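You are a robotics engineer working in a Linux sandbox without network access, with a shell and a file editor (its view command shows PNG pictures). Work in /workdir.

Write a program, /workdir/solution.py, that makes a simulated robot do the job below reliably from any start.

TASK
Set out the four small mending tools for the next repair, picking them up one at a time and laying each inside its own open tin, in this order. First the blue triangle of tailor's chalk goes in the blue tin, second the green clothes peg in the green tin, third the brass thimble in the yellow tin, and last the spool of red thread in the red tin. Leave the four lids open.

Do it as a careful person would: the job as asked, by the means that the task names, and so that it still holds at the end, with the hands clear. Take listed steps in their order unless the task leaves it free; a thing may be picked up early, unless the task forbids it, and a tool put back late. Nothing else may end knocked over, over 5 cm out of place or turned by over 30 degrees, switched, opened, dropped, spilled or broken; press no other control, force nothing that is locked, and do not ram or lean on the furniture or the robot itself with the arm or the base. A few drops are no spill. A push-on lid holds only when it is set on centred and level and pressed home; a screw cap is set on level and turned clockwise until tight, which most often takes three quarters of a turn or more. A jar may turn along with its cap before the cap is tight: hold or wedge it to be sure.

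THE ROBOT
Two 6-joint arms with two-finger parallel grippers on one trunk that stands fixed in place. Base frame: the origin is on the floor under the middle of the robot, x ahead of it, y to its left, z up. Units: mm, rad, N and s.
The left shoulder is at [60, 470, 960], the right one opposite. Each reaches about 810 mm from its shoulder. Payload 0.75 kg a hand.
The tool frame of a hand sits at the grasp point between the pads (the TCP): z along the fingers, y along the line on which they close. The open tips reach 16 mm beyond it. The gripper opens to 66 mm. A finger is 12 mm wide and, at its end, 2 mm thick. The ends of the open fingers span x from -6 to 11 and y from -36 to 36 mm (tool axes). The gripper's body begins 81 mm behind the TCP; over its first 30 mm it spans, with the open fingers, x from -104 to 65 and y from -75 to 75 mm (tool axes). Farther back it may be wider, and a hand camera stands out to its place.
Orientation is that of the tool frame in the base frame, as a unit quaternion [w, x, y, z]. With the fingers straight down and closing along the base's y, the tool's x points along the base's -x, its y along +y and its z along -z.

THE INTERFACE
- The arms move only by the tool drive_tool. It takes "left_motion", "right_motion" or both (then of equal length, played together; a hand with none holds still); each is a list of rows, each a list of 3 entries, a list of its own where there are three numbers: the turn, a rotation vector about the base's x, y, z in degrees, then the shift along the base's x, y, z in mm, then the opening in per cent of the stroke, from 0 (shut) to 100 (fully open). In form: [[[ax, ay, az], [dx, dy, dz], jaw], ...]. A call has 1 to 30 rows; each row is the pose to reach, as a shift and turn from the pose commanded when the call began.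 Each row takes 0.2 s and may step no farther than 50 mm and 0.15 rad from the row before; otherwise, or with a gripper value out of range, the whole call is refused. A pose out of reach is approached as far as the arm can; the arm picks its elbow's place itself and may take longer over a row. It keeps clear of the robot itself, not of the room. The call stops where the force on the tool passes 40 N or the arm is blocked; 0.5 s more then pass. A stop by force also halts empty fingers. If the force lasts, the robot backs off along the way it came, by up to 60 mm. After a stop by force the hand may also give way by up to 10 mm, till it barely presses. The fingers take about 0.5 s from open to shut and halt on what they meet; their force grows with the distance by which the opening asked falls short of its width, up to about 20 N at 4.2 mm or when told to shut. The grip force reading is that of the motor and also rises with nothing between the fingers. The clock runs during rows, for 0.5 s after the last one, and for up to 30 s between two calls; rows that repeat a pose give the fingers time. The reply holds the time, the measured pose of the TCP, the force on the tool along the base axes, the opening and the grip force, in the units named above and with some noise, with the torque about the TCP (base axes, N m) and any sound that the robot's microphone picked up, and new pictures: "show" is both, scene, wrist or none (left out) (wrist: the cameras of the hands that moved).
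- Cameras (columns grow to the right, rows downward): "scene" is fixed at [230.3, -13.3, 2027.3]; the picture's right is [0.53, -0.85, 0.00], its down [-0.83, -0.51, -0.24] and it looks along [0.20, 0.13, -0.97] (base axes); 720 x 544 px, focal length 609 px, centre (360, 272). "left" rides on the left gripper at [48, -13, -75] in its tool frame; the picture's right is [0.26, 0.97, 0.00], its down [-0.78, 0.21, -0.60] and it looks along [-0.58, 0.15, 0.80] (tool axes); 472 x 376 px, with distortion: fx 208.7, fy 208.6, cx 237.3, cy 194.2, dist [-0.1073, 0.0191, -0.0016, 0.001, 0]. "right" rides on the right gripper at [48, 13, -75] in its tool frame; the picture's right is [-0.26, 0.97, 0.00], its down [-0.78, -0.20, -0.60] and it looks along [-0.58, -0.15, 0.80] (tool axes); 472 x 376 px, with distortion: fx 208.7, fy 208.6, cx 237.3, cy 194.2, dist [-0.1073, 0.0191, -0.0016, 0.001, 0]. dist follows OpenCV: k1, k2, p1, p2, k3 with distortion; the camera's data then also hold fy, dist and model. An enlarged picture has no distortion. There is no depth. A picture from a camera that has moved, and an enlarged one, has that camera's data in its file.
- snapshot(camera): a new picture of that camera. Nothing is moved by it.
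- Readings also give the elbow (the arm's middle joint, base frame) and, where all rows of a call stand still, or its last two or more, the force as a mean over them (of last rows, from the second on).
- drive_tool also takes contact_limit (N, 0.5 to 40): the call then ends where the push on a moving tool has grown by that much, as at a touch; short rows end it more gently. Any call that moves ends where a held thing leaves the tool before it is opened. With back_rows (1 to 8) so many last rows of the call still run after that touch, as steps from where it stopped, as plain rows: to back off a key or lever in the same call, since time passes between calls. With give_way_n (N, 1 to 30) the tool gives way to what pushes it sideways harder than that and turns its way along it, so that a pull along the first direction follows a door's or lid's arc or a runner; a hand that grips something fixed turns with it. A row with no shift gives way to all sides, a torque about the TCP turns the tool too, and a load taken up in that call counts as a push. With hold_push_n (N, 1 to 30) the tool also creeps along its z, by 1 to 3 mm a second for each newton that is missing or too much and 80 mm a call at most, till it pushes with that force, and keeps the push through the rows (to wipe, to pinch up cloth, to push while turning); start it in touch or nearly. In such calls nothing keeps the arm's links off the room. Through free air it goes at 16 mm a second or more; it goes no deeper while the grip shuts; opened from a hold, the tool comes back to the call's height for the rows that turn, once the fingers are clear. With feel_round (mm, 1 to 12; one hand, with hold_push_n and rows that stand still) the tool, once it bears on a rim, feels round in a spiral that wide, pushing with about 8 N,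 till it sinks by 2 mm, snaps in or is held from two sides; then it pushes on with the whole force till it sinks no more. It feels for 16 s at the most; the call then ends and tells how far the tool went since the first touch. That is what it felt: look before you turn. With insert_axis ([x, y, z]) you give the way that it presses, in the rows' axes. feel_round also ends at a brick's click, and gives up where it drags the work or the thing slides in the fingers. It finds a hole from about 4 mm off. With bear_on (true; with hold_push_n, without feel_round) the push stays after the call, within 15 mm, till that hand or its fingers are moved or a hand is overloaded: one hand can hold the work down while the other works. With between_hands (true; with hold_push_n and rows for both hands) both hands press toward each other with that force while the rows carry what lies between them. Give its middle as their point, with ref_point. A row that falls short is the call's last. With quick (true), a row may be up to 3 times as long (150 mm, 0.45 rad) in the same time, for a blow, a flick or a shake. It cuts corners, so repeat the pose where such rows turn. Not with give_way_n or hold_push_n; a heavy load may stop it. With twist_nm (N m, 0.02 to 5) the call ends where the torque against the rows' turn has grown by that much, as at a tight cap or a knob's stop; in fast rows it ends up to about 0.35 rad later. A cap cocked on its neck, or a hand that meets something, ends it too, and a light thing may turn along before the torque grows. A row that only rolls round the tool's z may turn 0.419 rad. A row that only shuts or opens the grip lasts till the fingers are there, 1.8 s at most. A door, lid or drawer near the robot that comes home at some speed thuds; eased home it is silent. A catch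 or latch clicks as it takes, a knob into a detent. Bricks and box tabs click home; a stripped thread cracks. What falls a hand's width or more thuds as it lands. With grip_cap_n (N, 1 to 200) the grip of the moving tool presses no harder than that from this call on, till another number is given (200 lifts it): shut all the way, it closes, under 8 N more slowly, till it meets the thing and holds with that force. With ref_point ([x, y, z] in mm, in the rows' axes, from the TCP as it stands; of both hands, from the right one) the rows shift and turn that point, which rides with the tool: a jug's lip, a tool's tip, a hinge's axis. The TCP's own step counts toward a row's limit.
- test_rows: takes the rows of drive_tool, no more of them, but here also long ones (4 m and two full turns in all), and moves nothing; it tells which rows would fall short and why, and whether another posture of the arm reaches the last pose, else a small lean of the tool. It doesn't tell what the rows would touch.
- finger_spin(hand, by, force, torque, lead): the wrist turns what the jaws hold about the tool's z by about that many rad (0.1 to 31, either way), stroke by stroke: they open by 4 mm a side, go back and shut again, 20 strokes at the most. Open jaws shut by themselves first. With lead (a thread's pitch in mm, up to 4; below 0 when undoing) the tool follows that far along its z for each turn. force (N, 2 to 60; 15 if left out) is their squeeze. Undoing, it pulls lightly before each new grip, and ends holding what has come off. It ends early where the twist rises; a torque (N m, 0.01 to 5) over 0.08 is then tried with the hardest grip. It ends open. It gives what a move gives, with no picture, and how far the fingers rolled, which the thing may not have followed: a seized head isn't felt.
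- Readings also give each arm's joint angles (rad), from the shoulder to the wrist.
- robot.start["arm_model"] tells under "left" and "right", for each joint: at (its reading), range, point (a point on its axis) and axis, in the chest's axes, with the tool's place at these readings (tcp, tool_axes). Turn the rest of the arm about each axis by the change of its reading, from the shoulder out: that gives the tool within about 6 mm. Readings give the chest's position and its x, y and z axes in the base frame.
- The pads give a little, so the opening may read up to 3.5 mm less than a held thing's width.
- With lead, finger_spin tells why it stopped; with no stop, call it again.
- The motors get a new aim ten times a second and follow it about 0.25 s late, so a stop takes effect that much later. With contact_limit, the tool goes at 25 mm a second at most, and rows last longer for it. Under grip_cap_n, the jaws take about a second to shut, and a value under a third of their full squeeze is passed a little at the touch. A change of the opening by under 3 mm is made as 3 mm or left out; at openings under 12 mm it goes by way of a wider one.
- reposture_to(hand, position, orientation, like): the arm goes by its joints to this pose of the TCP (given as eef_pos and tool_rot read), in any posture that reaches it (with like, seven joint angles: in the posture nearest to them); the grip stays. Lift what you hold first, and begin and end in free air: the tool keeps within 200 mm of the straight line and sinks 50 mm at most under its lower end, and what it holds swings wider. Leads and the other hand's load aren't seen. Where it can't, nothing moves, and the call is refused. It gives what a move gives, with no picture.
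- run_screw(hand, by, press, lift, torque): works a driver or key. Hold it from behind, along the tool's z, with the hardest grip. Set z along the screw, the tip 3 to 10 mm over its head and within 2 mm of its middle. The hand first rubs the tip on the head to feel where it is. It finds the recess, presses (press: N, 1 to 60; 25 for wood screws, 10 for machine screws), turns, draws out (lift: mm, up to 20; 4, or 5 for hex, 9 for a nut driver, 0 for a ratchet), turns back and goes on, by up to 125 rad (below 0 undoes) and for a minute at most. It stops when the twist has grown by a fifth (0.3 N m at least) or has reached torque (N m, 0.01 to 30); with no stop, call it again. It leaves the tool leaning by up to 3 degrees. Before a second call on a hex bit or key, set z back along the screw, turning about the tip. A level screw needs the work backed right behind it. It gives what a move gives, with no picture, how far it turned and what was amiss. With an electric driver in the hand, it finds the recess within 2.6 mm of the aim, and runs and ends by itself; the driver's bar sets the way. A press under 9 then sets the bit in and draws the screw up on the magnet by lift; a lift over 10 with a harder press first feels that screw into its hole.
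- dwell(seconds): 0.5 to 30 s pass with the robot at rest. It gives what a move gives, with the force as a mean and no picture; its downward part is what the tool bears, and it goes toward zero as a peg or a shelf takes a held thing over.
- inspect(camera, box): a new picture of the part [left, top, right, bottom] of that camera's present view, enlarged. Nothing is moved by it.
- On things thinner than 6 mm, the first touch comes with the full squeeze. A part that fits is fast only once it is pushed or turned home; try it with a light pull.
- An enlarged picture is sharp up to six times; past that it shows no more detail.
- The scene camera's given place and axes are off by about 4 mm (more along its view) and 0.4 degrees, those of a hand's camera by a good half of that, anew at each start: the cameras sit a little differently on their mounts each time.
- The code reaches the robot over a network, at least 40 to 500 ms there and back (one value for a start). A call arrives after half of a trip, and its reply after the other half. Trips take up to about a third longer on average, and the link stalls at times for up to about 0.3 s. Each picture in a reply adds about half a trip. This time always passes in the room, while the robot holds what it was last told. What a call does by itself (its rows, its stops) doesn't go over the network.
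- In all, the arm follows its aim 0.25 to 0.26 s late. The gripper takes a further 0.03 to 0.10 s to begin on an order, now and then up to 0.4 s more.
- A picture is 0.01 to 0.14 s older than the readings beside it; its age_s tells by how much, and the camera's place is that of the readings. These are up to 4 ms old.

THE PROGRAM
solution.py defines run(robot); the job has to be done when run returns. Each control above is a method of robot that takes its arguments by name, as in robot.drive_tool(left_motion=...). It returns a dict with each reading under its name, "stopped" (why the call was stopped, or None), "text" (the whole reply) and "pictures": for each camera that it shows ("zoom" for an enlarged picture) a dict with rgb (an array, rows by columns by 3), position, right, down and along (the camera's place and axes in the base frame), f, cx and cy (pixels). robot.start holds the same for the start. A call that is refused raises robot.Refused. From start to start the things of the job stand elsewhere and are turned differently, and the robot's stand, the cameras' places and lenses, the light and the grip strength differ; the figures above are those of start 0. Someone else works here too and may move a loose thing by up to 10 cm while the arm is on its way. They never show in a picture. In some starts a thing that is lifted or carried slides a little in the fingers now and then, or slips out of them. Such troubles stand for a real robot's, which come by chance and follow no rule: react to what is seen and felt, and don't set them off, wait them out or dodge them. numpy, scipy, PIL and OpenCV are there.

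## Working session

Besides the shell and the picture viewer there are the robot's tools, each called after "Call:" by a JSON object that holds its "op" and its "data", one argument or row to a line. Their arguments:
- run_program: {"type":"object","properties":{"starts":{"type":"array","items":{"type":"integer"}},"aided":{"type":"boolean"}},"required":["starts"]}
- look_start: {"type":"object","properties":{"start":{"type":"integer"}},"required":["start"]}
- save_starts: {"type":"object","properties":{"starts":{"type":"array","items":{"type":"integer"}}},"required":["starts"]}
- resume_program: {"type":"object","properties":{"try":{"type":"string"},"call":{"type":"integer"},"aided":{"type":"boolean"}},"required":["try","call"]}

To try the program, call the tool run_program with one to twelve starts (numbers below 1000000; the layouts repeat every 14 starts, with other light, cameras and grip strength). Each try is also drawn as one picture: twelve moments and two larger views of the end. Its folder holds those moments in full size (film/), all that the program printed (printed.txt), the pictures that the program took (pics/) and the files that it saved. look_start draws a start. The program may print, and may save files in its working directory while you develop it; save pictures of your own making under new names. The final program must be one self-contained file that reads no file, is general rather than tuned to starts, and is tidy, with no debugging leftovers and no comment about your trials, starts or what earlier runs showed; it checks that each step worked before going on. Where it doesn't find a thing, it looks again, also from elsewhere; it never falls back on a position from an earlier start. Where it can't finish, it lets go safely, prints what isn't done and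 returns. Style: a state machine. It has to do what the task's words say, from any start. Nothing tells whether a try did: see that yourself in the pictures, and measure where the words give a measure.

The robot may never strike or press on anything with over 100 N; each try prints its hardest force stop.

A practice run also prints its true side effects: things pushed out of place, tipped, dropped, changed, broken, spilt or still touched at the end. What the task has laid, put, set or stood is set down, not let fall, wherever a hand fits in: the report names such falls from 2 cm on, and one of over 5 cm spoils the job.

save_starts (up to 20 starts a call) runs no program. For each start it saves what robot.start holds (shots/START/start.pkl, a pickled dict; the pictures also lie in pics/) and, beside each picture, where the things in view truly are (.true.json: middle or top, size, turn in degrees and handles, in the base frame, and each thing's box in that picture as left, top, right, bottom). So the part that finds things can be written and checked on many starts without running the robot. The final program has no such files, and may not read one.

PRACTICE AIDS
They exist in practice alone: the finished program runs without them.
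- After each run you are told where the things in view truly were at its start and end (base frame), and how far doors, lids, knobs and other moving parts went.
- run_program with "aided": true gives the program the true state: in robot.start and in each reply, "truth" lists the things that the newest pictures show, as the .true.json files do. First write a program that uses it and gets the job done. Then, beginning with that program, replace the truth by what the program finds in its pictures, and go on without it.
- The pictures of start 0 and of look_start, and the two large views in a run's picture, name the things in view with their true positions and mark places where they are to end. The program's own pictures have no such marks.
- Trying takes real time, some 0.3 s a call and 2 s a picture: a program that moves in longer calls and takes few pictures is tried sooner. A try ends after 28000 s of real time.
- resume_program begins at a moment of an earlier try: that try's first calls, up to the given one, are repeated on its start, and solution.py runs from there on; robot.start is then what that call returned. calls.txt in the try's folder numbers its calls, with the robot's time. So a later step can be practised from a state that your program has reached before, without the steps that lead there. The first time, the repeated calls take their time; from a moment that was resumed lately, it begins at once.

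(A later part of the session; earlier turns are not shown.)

```bash
cd /workdir && cat src/p1_shapes.py src/p2_vision.py
```

```text
"""Lays four mending tools into their four open tins, one after the other.

The scene camera finds the tins and the tools. The hand cameras guide the last
centimetres, since the arms are not quite where they are read. Heights are
settled by touch. Units are mm and rad; poses are 4 x 4 matrices.
"""
from contextlib import suppress
from dataclasses import dataclass
from enum import Enum, auto
from functools import lru_cache

import cv2
import numpy as np
from scipy.ndimage import map_coordinates
from scipy.optimize import minimize
from scipy.spatial.transform import Rotation

DEG = np.pi / 180


# ---------------------------------------------------------------- geometry

def pose_of(position=(0, 0, 0), turn=(0, 0, 0)):
    """The pose, or poses, with this position and rotation vector."""
    turn = Rotation.from_rotvec(np.reshape(turn, (-1, 3))).as_matrix().reshape(np.shape(turn)[:-1] + (3, 3))
    position = np.asarray(position, float)
    pose = np.zeros(np.broadcast_shapes(position.shape[:-1], turn.shape[:-2]) + (4, 4))
    pose[..., :3, :3] = turn
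    pose[..., :3, 3] = position
    pose[..., 3, 3] = 1
    return pose


def carry(pose, points):
    """Points given in the frame of a pose (or of many), in the outer frame."""
    return np.asarray(points, float) @ np.swapaxes(pose[..., :3, :3], -1, -2) + pose[..., None, :3, 3]


def inverse(pose):
    return np.linalg.inv(pose)


def turn_between(start, end):
    return Rotation.from_matrix(end[:3, :3] @ start[:3, :3].T).as_rotvec()


def wrap(angle):
    return (angle + np.pi) % (2 * np.pi) - np.pi


def unit(vectors):
    return vectors / np.maximum(np.linalg.norm(vectors, axis=-1, keepdims=True), 1e-9)


def ring(radius, z, count=16):
    angle = np.arange(count) * 2 * np.pi / count
    return np.c_[radius * np.cos(angle), radius * np.sin(angle), np.full(count, z)]


def prism(outline, low, high):
    return np.array([(x, y, z) for x, y in outline for z in (low, high)], float)


def along(start, end, count):
    """Points spread evenly over a line, short of its ends."""
    share = (np.arange(count)[:, None] + 0.5) / count
    return np.asarray(start) * (1 - share) + np.asarray(end) * share


# -------------------------------------------------------------------- tins
# A tin's frame lies on the counter under its middle, with x toward the hinge.

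TIN_HALF = np.array([45.0, 65.0])
TIN_CORNER = 12.0
TIN_WALL = 2.5
TIN_FOOT = 5.0
TIN_FLOOR = 4.0
TIN_HEIGHT = 60.0
# The open lid's frame lies at the foot of its inner face, with z up the lid.
LID = pose_of((49.0, 0, 61.0), (0, 15 * DEG, 0))
LID_HALF_WIDTH = 66.0
LID_LENGTH = 92.0
LID_THICKNESS = 3.0
CLASP_LENGTH = 10.0


def tin_outline():
    """Points round the outside of a tin's wall, and its outward normals there."""
    points, normals = [], []
    straight = TIN_HALF - TIN_CORNER
    corners = [straight * signs for signs in ((1, 1), (-1, 1), (-1, -1), (1, -1))]
    for k, corner in enumerate(corners):
        for angle in (k + np.array([0.25, 0.5, 0.75])) * np.pi / 2:
            normals.append((np.cos(angle), np.sin(angle)))
            points.append(corner)
        following = corners[(k + 1) % 4]
        for point in along(corner, following, int(np.linalg.norm(following - corner) / 6)):
            normals.append((-np.sin(k * np.pi / 2), np.cos(k * np.pi / 2)))
            points.append(point)
    normals = np.pad(normals, ((0, 0), (0, 1)))
    return np.pad(points, ((0, 0), (0, 1))) + TIN_CORNER * normals, normals


def lid_outline():
    """Points round a lid's inner face, with the edge's direction and the outward one."""
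    corners = np.array([(0, -1, 0), (0, 1, 0), (0, 1, 1), (0, -1, 1)]) * (0, LID_HALF_WIDTH, LID_LENGTH)
    points, tangents = [], []
    for start, end in zip(corners, np.roll(corners, -1, axis=0)):
        count = int(np.linalg.norm(end - start) / 8)
        points.append(along(start, end, count))
        tangents.append(np.tile(unit(end - start), (count, 1)))
    tangents = np.vstack(tangents)
    normals = np.cross(tangents, (1, 0, 0))
    return carry(LID, np.vstack(points)), tangents @ LID[:3, :3].T, normals @ LID[:3, :3].T


WALL_POINTS, WALL_NORMALS = tin_outline()
LID_POINTS, LID_TANGENTS, LID_NORMALS = lid_outline()
TIN_BODY = prism(WALL_POINTS[:, :2], 0, TIN_HEIGHT)
TIN_LID = carry(LID, prism([(x, y) for x in (0, LID_THICKNESS) for y in (-LID_HALF_WIDTH, LID_HALF_WIDTH)],
                           0, LID_LENGTH))


def beyond_wall(points):
    """How far points in a tin's frame lie outside its wall, seen from above."""
    x = np.abs(points[..., 0]) - (TIN_HALF[0] - TIN_CORNER)
    y = np.abs(points[..., 1]) - (TIN_HALF[1] - TIN_CORNER)
    return outside(x, y) - TIN_CORNER


def outside(first, second):
    """The signed distance from a corner, given those from its two faces."""
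    return np.hypot(np.maximum(first, 0), np.maximum(second, 0)) + np.minimum(np.maximum(first, second), 0)


@dataclass(eq=False)
class Tin:
    colour: str
    pose: np.ndarray

    def holds(self, point):
        return beyond_wall(carry(inverse(self.pose), [point]))[0] < 0

    def lead(self, point):
        """How far a point lies before the tin's middle."""
        return (self.pose[:3, 3] - point) @ self.pose[:3, 0]


# ------------------------------------------------------------------- tools

@dataclass(frozen=True, eq=False)
class Shape:
    """One way in which a tool can rest, with its frame on the ground under it."""
    points: np.ndarray      # corners of its convex hull
    headings: tuple         # directions across which the jaws may close; none if it is round
    period: float           # the turn after which it looks the same; 0 if it is round
    width: float            # between the jaws
    span: float             # what the open jaws have to pass
    grip_height: float      # of the fingertips; 0 where they go down to the ground
    grip_range: tuple       # where along its x the jaws may take it
    steady_tilt: float      # the tilt from which it settles back when let go

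    @property
    def height(self):
        return self.points[:, 2].max()

    @property
    def flat(self):
        return self.height < self.width


def on_its_side(points, tilt=0.0):
    """The hull of a round tool that lies along x."""
    lying = carry(pose_of(turn=(0, np.pi / 2 + tilt, 0)), points)
    return lying - ((lying[:, 0].min() + lying[:, 0].max()) / 2, 0, lying[:, 2].min())


@dataclass(frozen=True, eq=False)
class Tool:
    name: str
    look: str
    tin: str
    shapes: tuple


THIMBLE = np.vstack([ring(9.5, 0), ring(9.5, 2), ring(7.2, 16), ring(4, 21)])
SPOOL = np.vstack([ring(14, 0), ring(14, 45)])
ACROSS = (np.pi / 2, -np.pi / 2)
TOOLS = (
    Tool("tailor's chalk", "blue", "blue", (
        Shape(prism([(0, 26), (22.5, -13), (-22.5, -13)], 0, 7),
              tuple(np.pi / 2 + np.arange(6) * np.pi / 3), 2 * np.pi / 3, 39, 39, 0, (0, 0), 15 * DEG),)),
    Tool("clothes peg", "green", "green", (
        Shape(prism([(-36, 8.7), (-36, -8.7), (36, -5.3), (36, 5.3)], 0, 10),
              ACROSS, 2 * np.pi, 13, 17, 0, (2, 12), 15 * DEG),)),
    Tool("thimble", "brass", "yellow", (
        Shape(THIMBLE, (), 0, 18, 19, 0, (0, 0), 15 * DEG),
        Shape(on_its_side(THIMBLE, 9 * DEG), ACROSS, 2 * np.pi, 17, 19, 0, (-2, -2), 30 * DEG))),
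    Tool("thread spool", "spool", "red", (
        Shape(SPOOL, (), 0, 24, 28, 20, (0, 0), 6 * DEG),
        Shape(on_its_side(SPOOL), ACROSS, np.pi, 24, 28, 0, (0, 0), 20 * DEG))),
)


@dataclass
class Sighting:
    """A tool as it was last seen."""
    tool: Tool
    shape: Shape
    pose: np.ndarray
    match: float = 0.0

    @property
    def position(self):
        return self.pose[:3, 3]

    @property
    def yaw(self):
        return np.arctan2(self.pose[1, 0], self.pose[0, 0])


# -------------------------------------------------------------------- hand
# All in the tool frame. The grip point lies between the fingertips.

STROKE = 66.0
GRIP_POINT = np.array([3.0, 0.0, 16.5])
# Cuts through a finger: z, least and greatest x, inner and outer y beyond half the opening.
FINGER_CUTS = np.array([
    (16.5, -1.5, 8.5, 0.3, 3.0), (0, -7.5, 12, 2, 10), (-20, -15, 16.5, 4, 19), (-35, -22, 20, 5.5, 25),
    (-42, -24, 27, 6, 27), (-50, -27, 29, 7, 28), (-58, -23, 24, 8, 28), (-72, -20, 21, 8, 28)])


def finger_points(opening, levels=FINGER_CUTS[:, 0]):
    """The corners of both fingers at these levels, as 2 x n x 3."""
    cuts = FINGER_CUTS[::-1]
    back, front, inner, outer = (np.interp(levels, cuts[:, 0], cuts[:, k]) for k in range(1, 5))
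    finger = np.vstack([np.c_[x, y + opening / 2, levels] for x in (back, front) for y in (inner, outer)])
    return np.array([finger, finger * (1, -1, 1)])


def finger_bodies(opening):
    """Both fingers as a list of convex pieces."""
    levels = FINGER_CUTS[:, 0]
    return [piece for pair in zip(levels, levels[1:]) for piece in finger_points(opening, np.array(pair))]


def finger_edges(opening):
    """Points on the fingers' outline as the hand camera sees it, and its direction there."""
    lines = (((15.1, 16, -15), (8.3, 3.8, 16.5), 10), ((8.3, 0.3, 16.5), (-1.4, 0.3, 16.5), 4),
             ((-1.4, 0.3, 16.5), (-15.9, 4.35, -25), 10))
    points = np.vstack([along(*line) for line in lines]) + (0, opening / 2, 0)
    tangents = np.vstack([np.tile(unit(np.subtract(end, start)), (count, 1)) for start, end, count in lines])
    return np.vstack([points, points * (1, -1, 1)]), np.vstack([tangents, tangents * (1, -1, 1)])
# ------------------------------------------------------------------ seeing

class View:
    """A picture, made that of a pinhole camera and freed of its colour cast."""

    def __init__(self, picture):
        rgb = np.asarray(picture["rgb"], np.float32)
        height, width = rgb.shape[:2]
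        self.focal = float(picture["f"])
        self.centre = np.array([picture["cx"], picture["cy"]], float)
        self.clear = np.ones((height, width), np.uint8)
        if picture.get("dist") is not None:
            lens = np.array([[self.focal, 0, self.centre[0]],
                             [0, picture.get("fy", self.focal), self.centre[1]], [0, 0, 1]])
            border = np.array([width, height]) // 12
            self.centre += border
            plain = np.array([[self.focal, 0, self.centre[0]], [0, self.focal, self.centre[1]], [0, 0, 1]])
            maps = cv2.initUndistortRectifyMap(lens, np.asarray(picture["dist"], float), None, plain,
                                               (width + 2 * int(border[0]), height + 2 * int(border[1])),
                                               cv2.CV_32FC1)
            rgb = cv2.remap(rgb, *maps, cv2.INTER_LINEAR, borderMode=cv2.BORDER_REPLICATE)
            self.clear = cv2.remap(self.clear, *maps, cv2.INTER_NEAREST)
        cast = self.cast(rgb)
        self.rgb = np.minimum(rgb / cast, 255 / cast.max())     # what is burnt out stays white
        self.pose = np.eye(4)
        axes = np.array([picture["right"], picture["down"], picture["along"]], float).T
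        self.pose[:3, :3] = Rotation.from_matrix(axes).as_matrix()
        self.pose[:3, 3] = picture["position"]

    @staticmethod
    def cast(rgb):
        """The tint of what is nearly grey."""
        pixels = rgb[::4, ::4].reshape(-1, 3)
        top = pixels.max(axis=1)
        grey = pixels[(top - pixels.min(axis=1) < 0.4 * top) & (top > 20) & (top < 220)]
        if len(grey) < 0.1 * len(pixels):
            return np.ones(3, np.float32)
        return np.median(grey / grey.mean(axis=1, keepdims=True), axis=0)

    @property
    def eye(self):
        return self.pose[:3, 3]

    def local(self, points):
        return (points - self.eye) @ self.pose[:3, :3]

    def project(self, points):
        local = self.local(np.asarray(points, float))
        return self.focal * local[..., :2] / np.maximum(local[..., 2:], 1.0) + self.centre

    def on_level(self, pixels, z):
        """Where the rays through these pixels meet a level plane."""
        slopes = (np.asarray(pixels, float) - self.centre) / self.focal
        rays = np.concatenate([slopes, np.ones_like(slopes[..., :1])], axis=-1) @ self.pose[:3, :3].T
        return self.eye + rays * (z - self.eye[2]) / np.minimum(rays[..., 2:], -1e-3)

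    def scale(self, point):
        """Pixels to the mm at a point, or at many."""
        return self.focal / np.maximum(self.local(np.asarray(point, float))[..., 2], 1.0)

    def normals(self, points, tangents):
        direction = unit(self.project(points + tangents) - self.project(points))
        return direction[:, ::-1] * (-1, 1)

    def outline(self, points):
        """The outline of a convex body, as far as it lies before the camera."""
        depth = self.local(points)[:, 2] - 10
        before, behind = depth > 0, depth <= 0
        if not before.any():
            return None
        if behind.any():
            share = (depth[before, None] / (depth[before, None] - depth[behind]))[..., None]
            cut = points[before, None] * (1 - share) + points[behind] * share
            points = np.vstack([points[before], cut.reshape(-1, 3)])
        return cv2.convexHull(self.project(points).astype(np.float32))[:, 0]

    def cover(self, bodies, margin=0):
        """The pixels that these convex bodies cover, and a margin round them."""
        mask = np.zeros_like(self.clear)
        for body in bodies:
            outline = self.outline(body)
            if outline is not None:
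                cv2.fillConvexPoly(mask, np.round(outline).astype(np.int32), 1)
        return grown(mask, margin)

    def hide(self, bodies, margin):
        self.clear = self.clear & (1 - self.cover(bodies, margin))

    def slopes(self, blur):
        """How the logarithm of the brightness changes to the right and downward, as 2 x rows x columns."""
        return np.array(np.gradient(np.log(cv2.GaussianBlur(self.rgb.mean(axis=2), (0, 0), blur) + 12))[::-1])

    def edges(self, region, blur, least_slope):
        """The pixels in a region at which the brightness changes most steeply, and in which direction."""
        slopes = self.slopes(blur)
        steepness = np.hypot(*slopes)
        rows, columns = np.nonzero(region & self.clear & (steepness > least_slope))
        pixels, normals = np.c_[columns, rows], unit(slopes[:, rows, columns].T)
        crest = steepness[rows, columns] >= np.maximum(sample(steepness, pixels + normals),
                                                       sample(steepness, pixels - normals))
        return pixels[crest], normals[crest]

    def chroma(self, colour):
        red, green, blue = cv2.split(self.rgb)
        if colour == "yellow":
            return np.minimum(red, green) - blue - 0.5 * np.abs(red - green)
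        if colour == "green":
            return green - np.maximum(red, blue)
        if colour == "blue":
            return blue - np.maximum(red, green)
        return red - np.maximum(green, blue) - np.abs(green - blue)


def grown(mask, margin):
    size = 2 * int(round(margin)) + 1
    return cv2.dilate(mask, cv2.getStructuringElement(cv2.MORPH_ELLIPSE, (size, size)))


def sample(image, pixels, order=1):
    return map_coordinates(image, [pixels[..., 1], pixels[..., 0]], order=order, mode="constant")


def blobs(mask, least_area):
    """The connected parts of a mask as arrays of pixels, the largest first."""
    count, labels, stats, _ = cv2.connectedComponentsWithStats(mask.astype(np.uint8))
    for label in sorted(range(1, count), key=lambda k: -stats[k, cv2.CC_STAT_AREA]):
        if stats[label, cv2.CC_STAT_AREA] >= least_area:
            left, top, width, height = stats[label, :4]
            yield np.argwhere(labels[top:top + height, left:left + width] == label)[:, ::-1] + (left, top)


def blocks(pose, low, high, eye, points):
    """Whether a box stands between the eye and each point."""
    start = carry(inverse(pose), [eye])
    way = carry(inverse(pose), points) - start
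    way[np.abs(way) < 1e-6] = 1e-6
    first, second = (np.asarray(low) - start) / way, (np.asarray(high) - start) / way
    enter = np.minimum(first, second).max(axis=1)
    return (enter < np.maximum(first, second).min(axis=1)) & (enter > 0) & (enter < 0.97)


def tin_edges(view, tin, tins):
    """Points on a tin's visible edges, with the picture's directions toward their duller side."""
    eye = carry(inverse(tin.pose), [view.eye])[0]
    facing = ((eye - WALL_POINTS) * WALL_NORMALS).sum(axis=1) > 0
    wall, normal, rim = WALL_POINTS[facing], WALL_NORMALS[facing], (0, 0, TIN_HEIGHT)
    behind = (((eye - LID_POINTS) * LID_NORMALS).sum(axis=1) > 0) == ((eye - LID[:3, 3]) @ LID[:3, 0] < 0)
    points = np.vstack([WALL_POINTS[~facing] + rim, wall + rim - TIN_WALL * normal, wall + (0, 0, TIN_FOOT),
                        LID_POINTS + np.outer(behind, LID_THICKNESS * LID[:3, 0])])
    outward = np.vstack([WALL_NORMALS[~facing], -normal, normal])
    tangents = np.vstack([np.cross(outward, (0, 0, 1)), LID_TANGENTS]) @ tin.pose[:3, :3].T
    outward = np.vstack([outward, LID_NORMALS]) @ tin.pose[:3, :3].T
    points = carry(tin.pose, points)
    visible = (view.local(points)[:, 2] > 20) & (sample(view.clear, view.project(points), 0) > 0)
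    for other in tins:
        visible &= ~blocks(other.pose @ LID, (0, -LID_HALF_WIDTH, 0),
                           (LID_THICKNESS, LID_HALF_WIDTH, LID_LENGTH), view.eye, points)
        if other is not tin:
            visible &= ~blocks(other.pose, (*-TIN_HALF, 0), (*TIN_HALF, TIN_HEIGHT), view.eye, points)
    points, tangents, outward = points[visible], tangents[visible], outward[visible]
    normals = view.normals(points, tangents)
    side = ((view.project(points + outward) - view.project(points)) * normals).sum(axis=1)
    return points, normals * np.sign(side)[:, None]


@dataclass
class Alignment:
    shift: np.ndarray       # three shifts and three turns about the pivot
    covariance: np.ndarray
    found: dict             # by colour: the share of the edge points that were found
    count: dict             # by colour: the edge points in view


def align_tins(view, tins, pivot, covariance, reach, others=()):
    """The rigid shift of the tins that lays their edges on those of the picture."""
    edges = [tin_edges(view, tin, [*tins, *others]) for tin in tins]
    points, normals = (np.vstack([edge[k] for edge in edges]) for k in (0, 1))
    owner = np.concatenate([np.full(len(edge[0]), k) for k, edge in enumerate(edges)])
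    count = {tin.colour: len(edge[0]) for tin, edge in zip(tins, edges)}
    if len(points) < 25:
        return Alignment(np.zeros(6), covariance, dict.fromkeys(count, 0.0), count)
    images = [np.maximum(view.chroma(tin.colour), 0) for tin in tins]
    images = [image / max(np.percentile(image, 99.7), 30) for image in images]

    def profile(pixels, blur):
        values = np.zeros(pixels.shape[:-1])
        for k, image in enumerate(images):
            if count[tins[k].colour]:
                values[owner == k] = sample(cv2.GaussianBlur(image, (0, 0), blur), pixels[owner == k])
        return values

    def pixels_at(shift):
        return view.project(carry(pose_of(pivot + shift[:3], shift[3:]), points - pivot))

    def slopes_at(shift):
        steps = np.diag([0.1] * 3 + [0.001] * 3)
        return np.stack([(pixels_at(shift + step) - pixels_at(shift)) / step.sum() for step in steps], axis=-1)

    # First the best of many guesses on a blurred picture, then edge by edge.
    shift, spread, stiffness = np.zeros(6), covariance * 1.5, np.linalg.inv(covariance)
    random = np.random.default_rng(0)
    base, slopes = pixels_at(shift), slopes_at(shift)
    for blur in np.array([0.5, 0.35, 0.25, 0.18]) * reach:
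        guesses = np.vstack([shift, random.multivariate_normal(shift, spread, 500)])
        pixels = base[:, None] + np.swapaxes(slopes @ guesses.T, 1, 2)
        step = profile(pixels[:, :, None] + normals[:, None, None] * np.array([[-blur], [blur]]), blur / 2)
        score = (np.tanh(3 * (step[..., 0] - step[..., 1])) * sample(view.clear, pixels, 0)).mean(axis=0)
        best = guesses[np.argsort(0.002 * ((guesses @ stiffness) * guesses).sum(axis=1) - score)[:25]]
        shift, spread = best[:8].mean(axis=0), 1.5 * np.cov(best.T) + 0.003 * covariance
    for width in (0.6 * reach, 0.4 * reach, 0.25 * reach, 3, 2, 2):
        offsets = np.arange(-2 * width - 1, 2 * width + 1.1, 0.25)
        pixels = pixels_at(shift)[:, None] + offsets[:, None] * normals[:, None]
        values = profile(pixels, 0.8)
        falls, offsets = (values[:, :-8] - values[:, 8:]) * sample(view.clear, pixels[:, 4:-4], 0), offsets[4:-4]
        peaks = (falls >= np.roll(falls, 1, axis=1)) & (falls > np.roll(falls, -1, axis=1))
        peaks[:, [0, -1]] = False
        best = (falls * peaks * np.exp(-0.5 * (offsets / width) ** 2)).argmax(axis=1)
        strength = np.clip((falls * peaks)[np.arange(len(best)), best] / 0.15, 0, 1)
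        slopes, gaps, start = (slopes_at(shift) * normals[..., None]).sum(axis=1), offsets[best], shift
        for _ in range(5):
            misses = gaps - slopes @ (shift - start)
            weights = 0.15 * strength / (1 + (misses / (0.5 * width)) ** 2)
            information = stiffness + slopes.T @ (slopes * weights[:, None])
            shift = shift + np.linalg.solve(information, slopes.T @ (weights * misses) - stiffness @ shift)
    hit = (np.abs(misses) < np.maximum(1.2 * view.scale(points), 1.5)) & (strength > 0.3)
    found = {tin.colour: hit[owner == k].sum() / max(count[tin.colour], 1) for k, tin in enumerate(tins)}
    return Alignment(shift, np.linalg.inv(information), found, count)


def refit_tin(view, tin, others=(), height_doubt=0.01):
    """The tin where a view shows it, and how well it fits there; less so if little of it is seen."""
    for doubt in (1.0, 0.4):
        spread = np.array([8 * doubt, 8 * doubt, height_doubt, 1e-5, 1e-5, 6 * DEG * doubt])
        fit = align_tins(view, [tin], tin.pose[:3, 3], np.diag(spread ** 2),
                         max(10 * doubt * view.scale(tin.pose[:3, 3]), 4), others)
        pose = pose_of(turn=(0, 0, fit.shift[5])) @ tin.pose
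        pose[:3, 3] = tin.pose[:3, 3] + fit.shift[:3]
        tin = Tin(tin.colour, pose)
    return tin, fit.found[tin.colour] * min(fit.count[tin.colour] / 90, 1)


def guess_tins(view, colour, level):
    """Poses, round the patches of a tin's colour, at which its edges meet the picture's; the best first."""
    chroma = cv2.GaussianBlur(np.maximum(view.chroma(colour), 0), (0, 0), 1)
    mask = (chroma > 0.15 * view.rgb.max(axis=2) + 6).astype(np.uint8)
    down, right = np.gradient(chroma)
    falls = [np.tanh(-(right * np.cos(angle) + down * np.sin(angle)) / 3).astype(np.float32) * view.clear
             for angle in np.arange(8) * np.pi / 4]
    shifts = np.mgrid[-84:85:6, -84:85:6, 0:1].reshape(3, -1).T
    guesses = []
    for patch in list(blobs(cv2.morphologyEx(mask, cv2.MORPH_CLOSE, np.ones((5, 5), np.uint8)), 500))[:5]:
        places = view.on_level(patch, level + TIN_HEIGHT) - (0, 0, TIN_HEIGHT)
        distances = np.linalg.norm(places - view.eye, axis=1)
        middle = places[distances <= np.percentile(distances, 60)].mean(axis=0)     # the lid seems farther off
        nearby = np.pad([grown(fall, 4 * view.scale(middle)) for fall in falls], ((0, 0), (1, 1), (1, 1)))
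        for yaw in np.arange(-180, 180, 10) * DEG:
            tin = Tin(colour, pose_of(middle, (0, 0, yaw)))
            points, normals = (part[::2] for part in tin_edges(view, tin, [tin]))
            direction = np.round(np.arctan2(normals[:, 1], normals[:, 0]) * 4 / np.pi).astype(int) % 8
            pixels = np.clip(view.project(points + shifts[:, None]) + 1.5, 0, np.array(nearby.shape[:0:-1]) - 1)
            scores = nearby[direction, pixels[..., 1].astype(int), pixels[..., 0].astype(int)].sum(axis=1)
            guesses.append((scores.max() / (len(points) + 10), pose_of(shifts[scores.argmax()]) @ tin.pose))
    return [pose for _, pose in sorted(guesses, key=lambda guess: -guess[0])]


def find_tin(view, colour, level, others=(), height_doubt=0.01):
    """Searches a picture for a tin that stands near this level; gives it and how well it fits."""
    fits = [refit_tin(view, Tin(colour, pose), others, height_doubt) for pose in guess_tins(view, colour, level)[:5]]
    return max(fits, key=lambda fit: fit[1], default=(None, 0.0))
```

```bash
cd /workdir && cat src/p3_tools.py; ls; cat tr.sh; ls runs 2>/dev/null | tail -30
```

```text
GAINS = (1.3, 0.9, 2.2, 3.4)    # colours are weighed so in turn, since glare washes them out
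GOOD_MATCH = 0.55
SURE_MATCH = 0.86


def evidence_of(view, tool, place, gain):
    """For each pixel, from -1 to 1, how much it looks like the tool near a place rather than the counter."""
    rgb = cv2.GaussianBlur(view.rgb, (0, 0), 0.7)
    red, green, blue = cv2.split(rgb)
    bright = rgb.max(axis=2)
    counter = np.percentile(bright[view.clear > 0], 40) if view.clear.any() else 50
    chroma, saturation = {"blue": (blue - np.maximum(red, green), 0.2),
                          "green": (green - np.maximum(red, blue), 0.13),
                          "brass": (np.minimum(red - blue, 2.8 * (green - blue) - 0.35 * (red - blue)), 0.3),
                          "spool": (red - np.maximum(green, blue), 0.25)}[tool.look]
    # The tins tint the counter round them, so the colour also has to stand out from its surroundings.
    size = 2 * int(min(23 * view.scale(place), 80)) + 1
    standing_out = cv2.morphologyEx(np.maximum(chroma, 0), cv2.MORPH_TOPHAT, np.ones((size, size), np.uint8))
    likeness = np.minimum(chroma / (bright + 25), 0.85 * standing_out / (counter + 25)) * gain / saturation
    if tool.look == "spool":
        white_or_pink = red - 2 * (bright - red) - 2 * np.maximum(green - blue, 0)
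        likeness = np.maximum(likeness, white_or_pink / min(60 + 1.1 * counter, 190))
    return np.clip(3 * (likeness - 1), -1, 1)


class Silhouettes:
    """Scores the outlines of convex bodies against the evidence round a place in a picture."""

    def __init__(self, view, evidence, place, radius=75):
        self.view = view
        scale = view.scale(place)
        self.step = max(1, int(scale / 1.5))
        self.scale = scale / self.step
        middle, size = view.project(place), np.array(evidence.shape[::-1])
        self.corner = np.clip(middle - radius * scale, 0, size - 2).astype(int)
        end = np.clip(middle + radius * scale, self.corner + 2, size).astype(int)
        window = np.s_[self.corner[1]:end[1]:self.step, self.corner[0]:end[0]:self.step]
        self.known = np.ascontiguousarray(view.clear[window])
        gap = 2 * int(round(5 * self.scale)) + 1
        evidence = np.where(self.known, evidence[window], -1).astype(np.float32)
        evidence = cv2.morphologyEx(evidence, cv2.MORPH_CLOSE,
                                    cv2.getStructuringElement(cv2.MORPH_ELLIPSE, (gap, gap)))
        self.evidence = evidence * self.known
        self.sums = np.pad(np.pad(self.evidence, 1).cumsum(axis=1), ((0, 0), (0, 1)), mode="edge")

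    def outline(self, points):
        pixels = (self.view.project(points) - self.corner) / self.step
        return cv2.convexHull(pixels.astype(np.float32))[:, 0]

    def score(self, points):
        """The evidence inside the outline in square mm, summed along the outline."""
        outline = self.outline(points)
        outline = np.vstack([outline, outline[:1]])
        length = np.r_[0, np.linalg.norm(np.diff(outline, axis=0), axis=1).cumsum()]
        stations = np.linspace(0, length[-1], 161)
        x, y = (np.interp(stations, length, outline[:, k]) for k in (0, 1))
        sums = map_coordinates(self.sums, [(y[1:] + y[:-1]) / 2 + 1, (x[1:] + x[:-1]) / 2 + 0.5],
                               order=1, mode="nearest")
        return sums @ np.diff(y) / self.scale ** 2

    def match(self, points):
        """How well outline and evidence overlap, from 0 to 1; 0 if the body is mostly hidden."""
        outline = self.outline(points)
        inside = np.zeros_like(self.known)
        cv2.fillConvexPoly(inside, np.round(outline * 16).astype(np.int32), 1, shift=4)
        found = (self.evidence > 0) & (grown(inside, 11 * self.scale) > 0)
        inside = (inside & self.known) > 0
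        if inside.sum() < 0.3 * max(cv2.contourArea(outline), 1):
            return 0.0
        return (found & inside).sum() / (found | inside).sum()

    def best(self, body_at, start, steps, stiffness):
        """The numbers near start for which body_at gives the best outline, and its score."""
        start = np.asarray(start, float)
        fit = minimize(lambda numbers: np.dot(stiffness, (numbers - start) ** 2) - self.score(body_at(numbers)),
                       start, method="Nelder-Mead",
                       options=dict(initial_simplex=np.vstack([start, start + np.diag(steps)]),
                                    xatol=0.1, fatol=0.5))
        return fit.x, -fit.fun


def fit_shape(silhouettes, shape, place, yaws, yaw_stiffness):
    """The pose near a place in which a resting shape fits best, starting from these yaws."""
    def resting(numbers):
        return pose_of((numbers[0], numbers[1], place[2]), (0, 0, numbers[2] * 2 * DEG if shape.period else 0))

    def body_at(numbers):
        return carry(resting(numbers), shape.points)

    starts = sorted(((*place[:2], yaw / 2 / DEG) for yaw in yaws),
                    key=lambda numbers: -silhouettes.score(body_at(numbers)))
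    fits = [silhouettes.best(body_at, start, (4, 4, 4), (0, 0, yaw_stiffness)) for start in starts[:4]]
    return resting(max(fits, key=lambda fit: fit[1])[0])


def fit_tool(view, tool, pixel, level, like=None):
    """The resting tool that best explains the blob at this pixel; if given, one like an earlier sighting."""
    middle, sightings = view.on_level(pixel, level + 10), []
    for gain in GAINS:
        silhouettes = Silhouettes(view, evidence_of(view, tool, middle, gain), middle)
        for shape in [like.shape] if like else tool.shapes:
            place = view.on_level(pixel, level + shape.height / 2) - (0, 0, shape.height / 2)
            yaws = [like.yaw] if like else np.arange(0, shape.period + 1e-6, 15 * DEG)
            pose = fit_shape(silhouettes, shape, place, yaws, 1 if like else 0)
            sightings.append(Sighting(tool, shape, pose, silhouettes.match(carry(pose, shape.points))))
        if max(seen.match for seen in sightings) > SURE_MATCH:
            break
    return max(sightings, key=lambda seen: seen.match + 0.03 * (seen.shape is tool.shapes[0]))


def spot_tool(view, tool, near, within, like=None):
    """What looks like the tool within a distance of a place on the counter, the likeliest first."""
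    gap = 2 * int(round(2.5 * view.scale(near))) + 1
    tried, sightings = [], []
    for gain in GAINS:
        mask = (evidence_of(view, tool, near, gain) > 0) & (view.clear > 0)
        mask = cv2.morphologyEx(mask.astype(np.uint8), cv2.MORPH_CLOSE, np.ones((gap, gap), np.uint8))
        candidates = []
        for pixels in blobs(mask, 8):
            place = view.on_level(pixels.mean(axis=0), near[2] + 10) - (0, 0, 10)
            distance = np.linalg.norm(place - near)
            if distance < within and all(np.linalg.norm(place - other) > 8 for other in tried):
                outline = view.outline(tool.shapes[0].points + place)
                if outline is not None and 0.2 < len(pixels) / max(cv2.contourArea(outline), 1) < 3:
                    candidates.append((distance, place, pixels.mean(axis=0)))
        for _, place, pixel in sorted(candidates, key=lambda candidate: candidate[0])[:4]:
            tried.append(place)
            sightings.append(fit_tool(view, tool, pixel, near[2], like))
        if any(seen.match > 0.75 and np.linalg.norm(seen.position - near) < 150 for seen in sightings):
            break
    return sorted(sightings, key=lambda seen: np.linalg.norm(seen.position - near) / 1500 - seen.match)


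class Hold:
    """How a tool sits in the hand, followed by the edges that it showed when it was gripped."""

    PADS = GRIP_POINT - (0, 0, 4)
    SLIDES = np.mgrid[-16:17, -3:13:1.5, -30:31:5].reshape(3, -1).T     # along x and z, and degrees about y

    def __init__(self, view, hand, shape, pose):
        self.shape = shape
        self.pose = self.gripped = pose
        pixels, normals = view.edges(view.cover([carry(hand, self.points)], 3), 1.0, 0.025)
        every = 1 + len(pixels) // 200
        self.edges = carry(inverse(hand), view.on_level(pixels[::every], (hand @ pose)[2, 3] + shape.height))
        self.normals = normals[::every]

    @property
    def points(self):
        return carry(self.pose, self.shape.points)

    def follow(self, view, hand):
        """Notes how the tool has slid or swung between the pads; tells whether that is news."""
        if len(self.edges) < 20:
            return False
        x, z, pitch = self.SLIDES.T
        slides = (pose_of(self.PADS + np.c_[x, 0 * x, z], np.outer(pitch * DEG, (0, 1, 0))) @ pose_of(-self.PADS))
        slides = np.concatenate([[self.pose @ inverse(self.gripped)], slides])
        pixels = view.project(carry(hand @ slides, self.edges))
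        across = sum(sample(slope, pixels) * normal for slope, normal in zip(view.slopes(1.2), self.normals.T))
        scores = np.tanh(np.abs(across) / 0.04).mean(axis=1)
        scores[1:] -= 0.06 + 0.006 * np.sqrt(x ** 2 + z ** 2 + (pitch / 2) ** 2)
        self.pose = slides[scores.argmax()] @ self.gripped
        return scores.argmax() > 0


def lies_in(view, tin, tins):
    """Whether a tin's floor, which is plain by itself, shows the edges of something on it."""
    floor, mouth = (view.cover([carry(tin.pose, WALL_POINTS - inset * WALL_NORMALS + (0, 0, height))])
                    for inset, height in ((TIN_WALL + 10, TIN_FLOOR), (TIN_WALL + 4, TIN_HEIGHT)))
    scale = view.scale(tin.pose[:3, 3])
    lids = view.cover([carry(other.pose, TIN_LID) for other in tins], 12 * scale)
    pixels, _ = view.edges(floor & mouth & (1 - lids), max(1.4 * scale, 1), 0.05 / scale)
    edges = np.zeros_like(floor)
    edges[pixels[:, 1], pixels[:, 0]] = 1
    return sum(len(chain) for chain in blobs(edges, 10 * scale)) / scale > 50


def tin_bodies(tins):
    return [carry(tin.pose, body) for tin in tins for body in (TIN_BODY, TIN_LID)]
build.sh
dbg.py
draw.py
drop.py
ed.py
edit.py
evm.py
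exphead.py
fing.py
fitmodel.py
hs.sh
hv.py
lag3.py
lagfit.py
lagfit2.py
lib.py
low.py
odd.py
ov.py
pics
rect.py
res.py
runs
shots
solution.py
src
start0
summ.py
t25.py
t26.py
t_cmp.py
t_crop.py
t_in.py
t_loc.py
t_plan.py
t_q.py
t_q2.py
t_reg.py
t_scout.py
t_shape.py
t_tin.py
t_tin2.py
t_tin3.py
t_tool.py
t_wall.py
tr.sh
util.py
v
wall.py
zv.py
#!/bin/bash
# tr.sh RUN : the trace without the calls
sed 's/np.float64(\([^)]*\))/\1/g' runs/$1*/trace.txt | grep -v '^  ' | grep -v '^tins\|^tool\|^touch err\|^level' | grep -v '^== [A-Z_]* -> \(PLAN\|APPROACH\|GRIP\|LIFT\|CARRY\|SET_DOWN\|RELEASE\|CHECK\)$' | cut -c1-150
013_start70
014_start100
014_start101
014_start102
014_start103
014_start104
014_start105
014_start106
014_start107
014_start108
014_start109
014_start110
014_start111
015_start2
015_start5
015_start8
016_start2
016_start3
016_start7
016_start9
017_start3
017_start7
018_start3
018_start7
019_start24
019_start28
019_start29
019_start34
019_start35
019_start40
```

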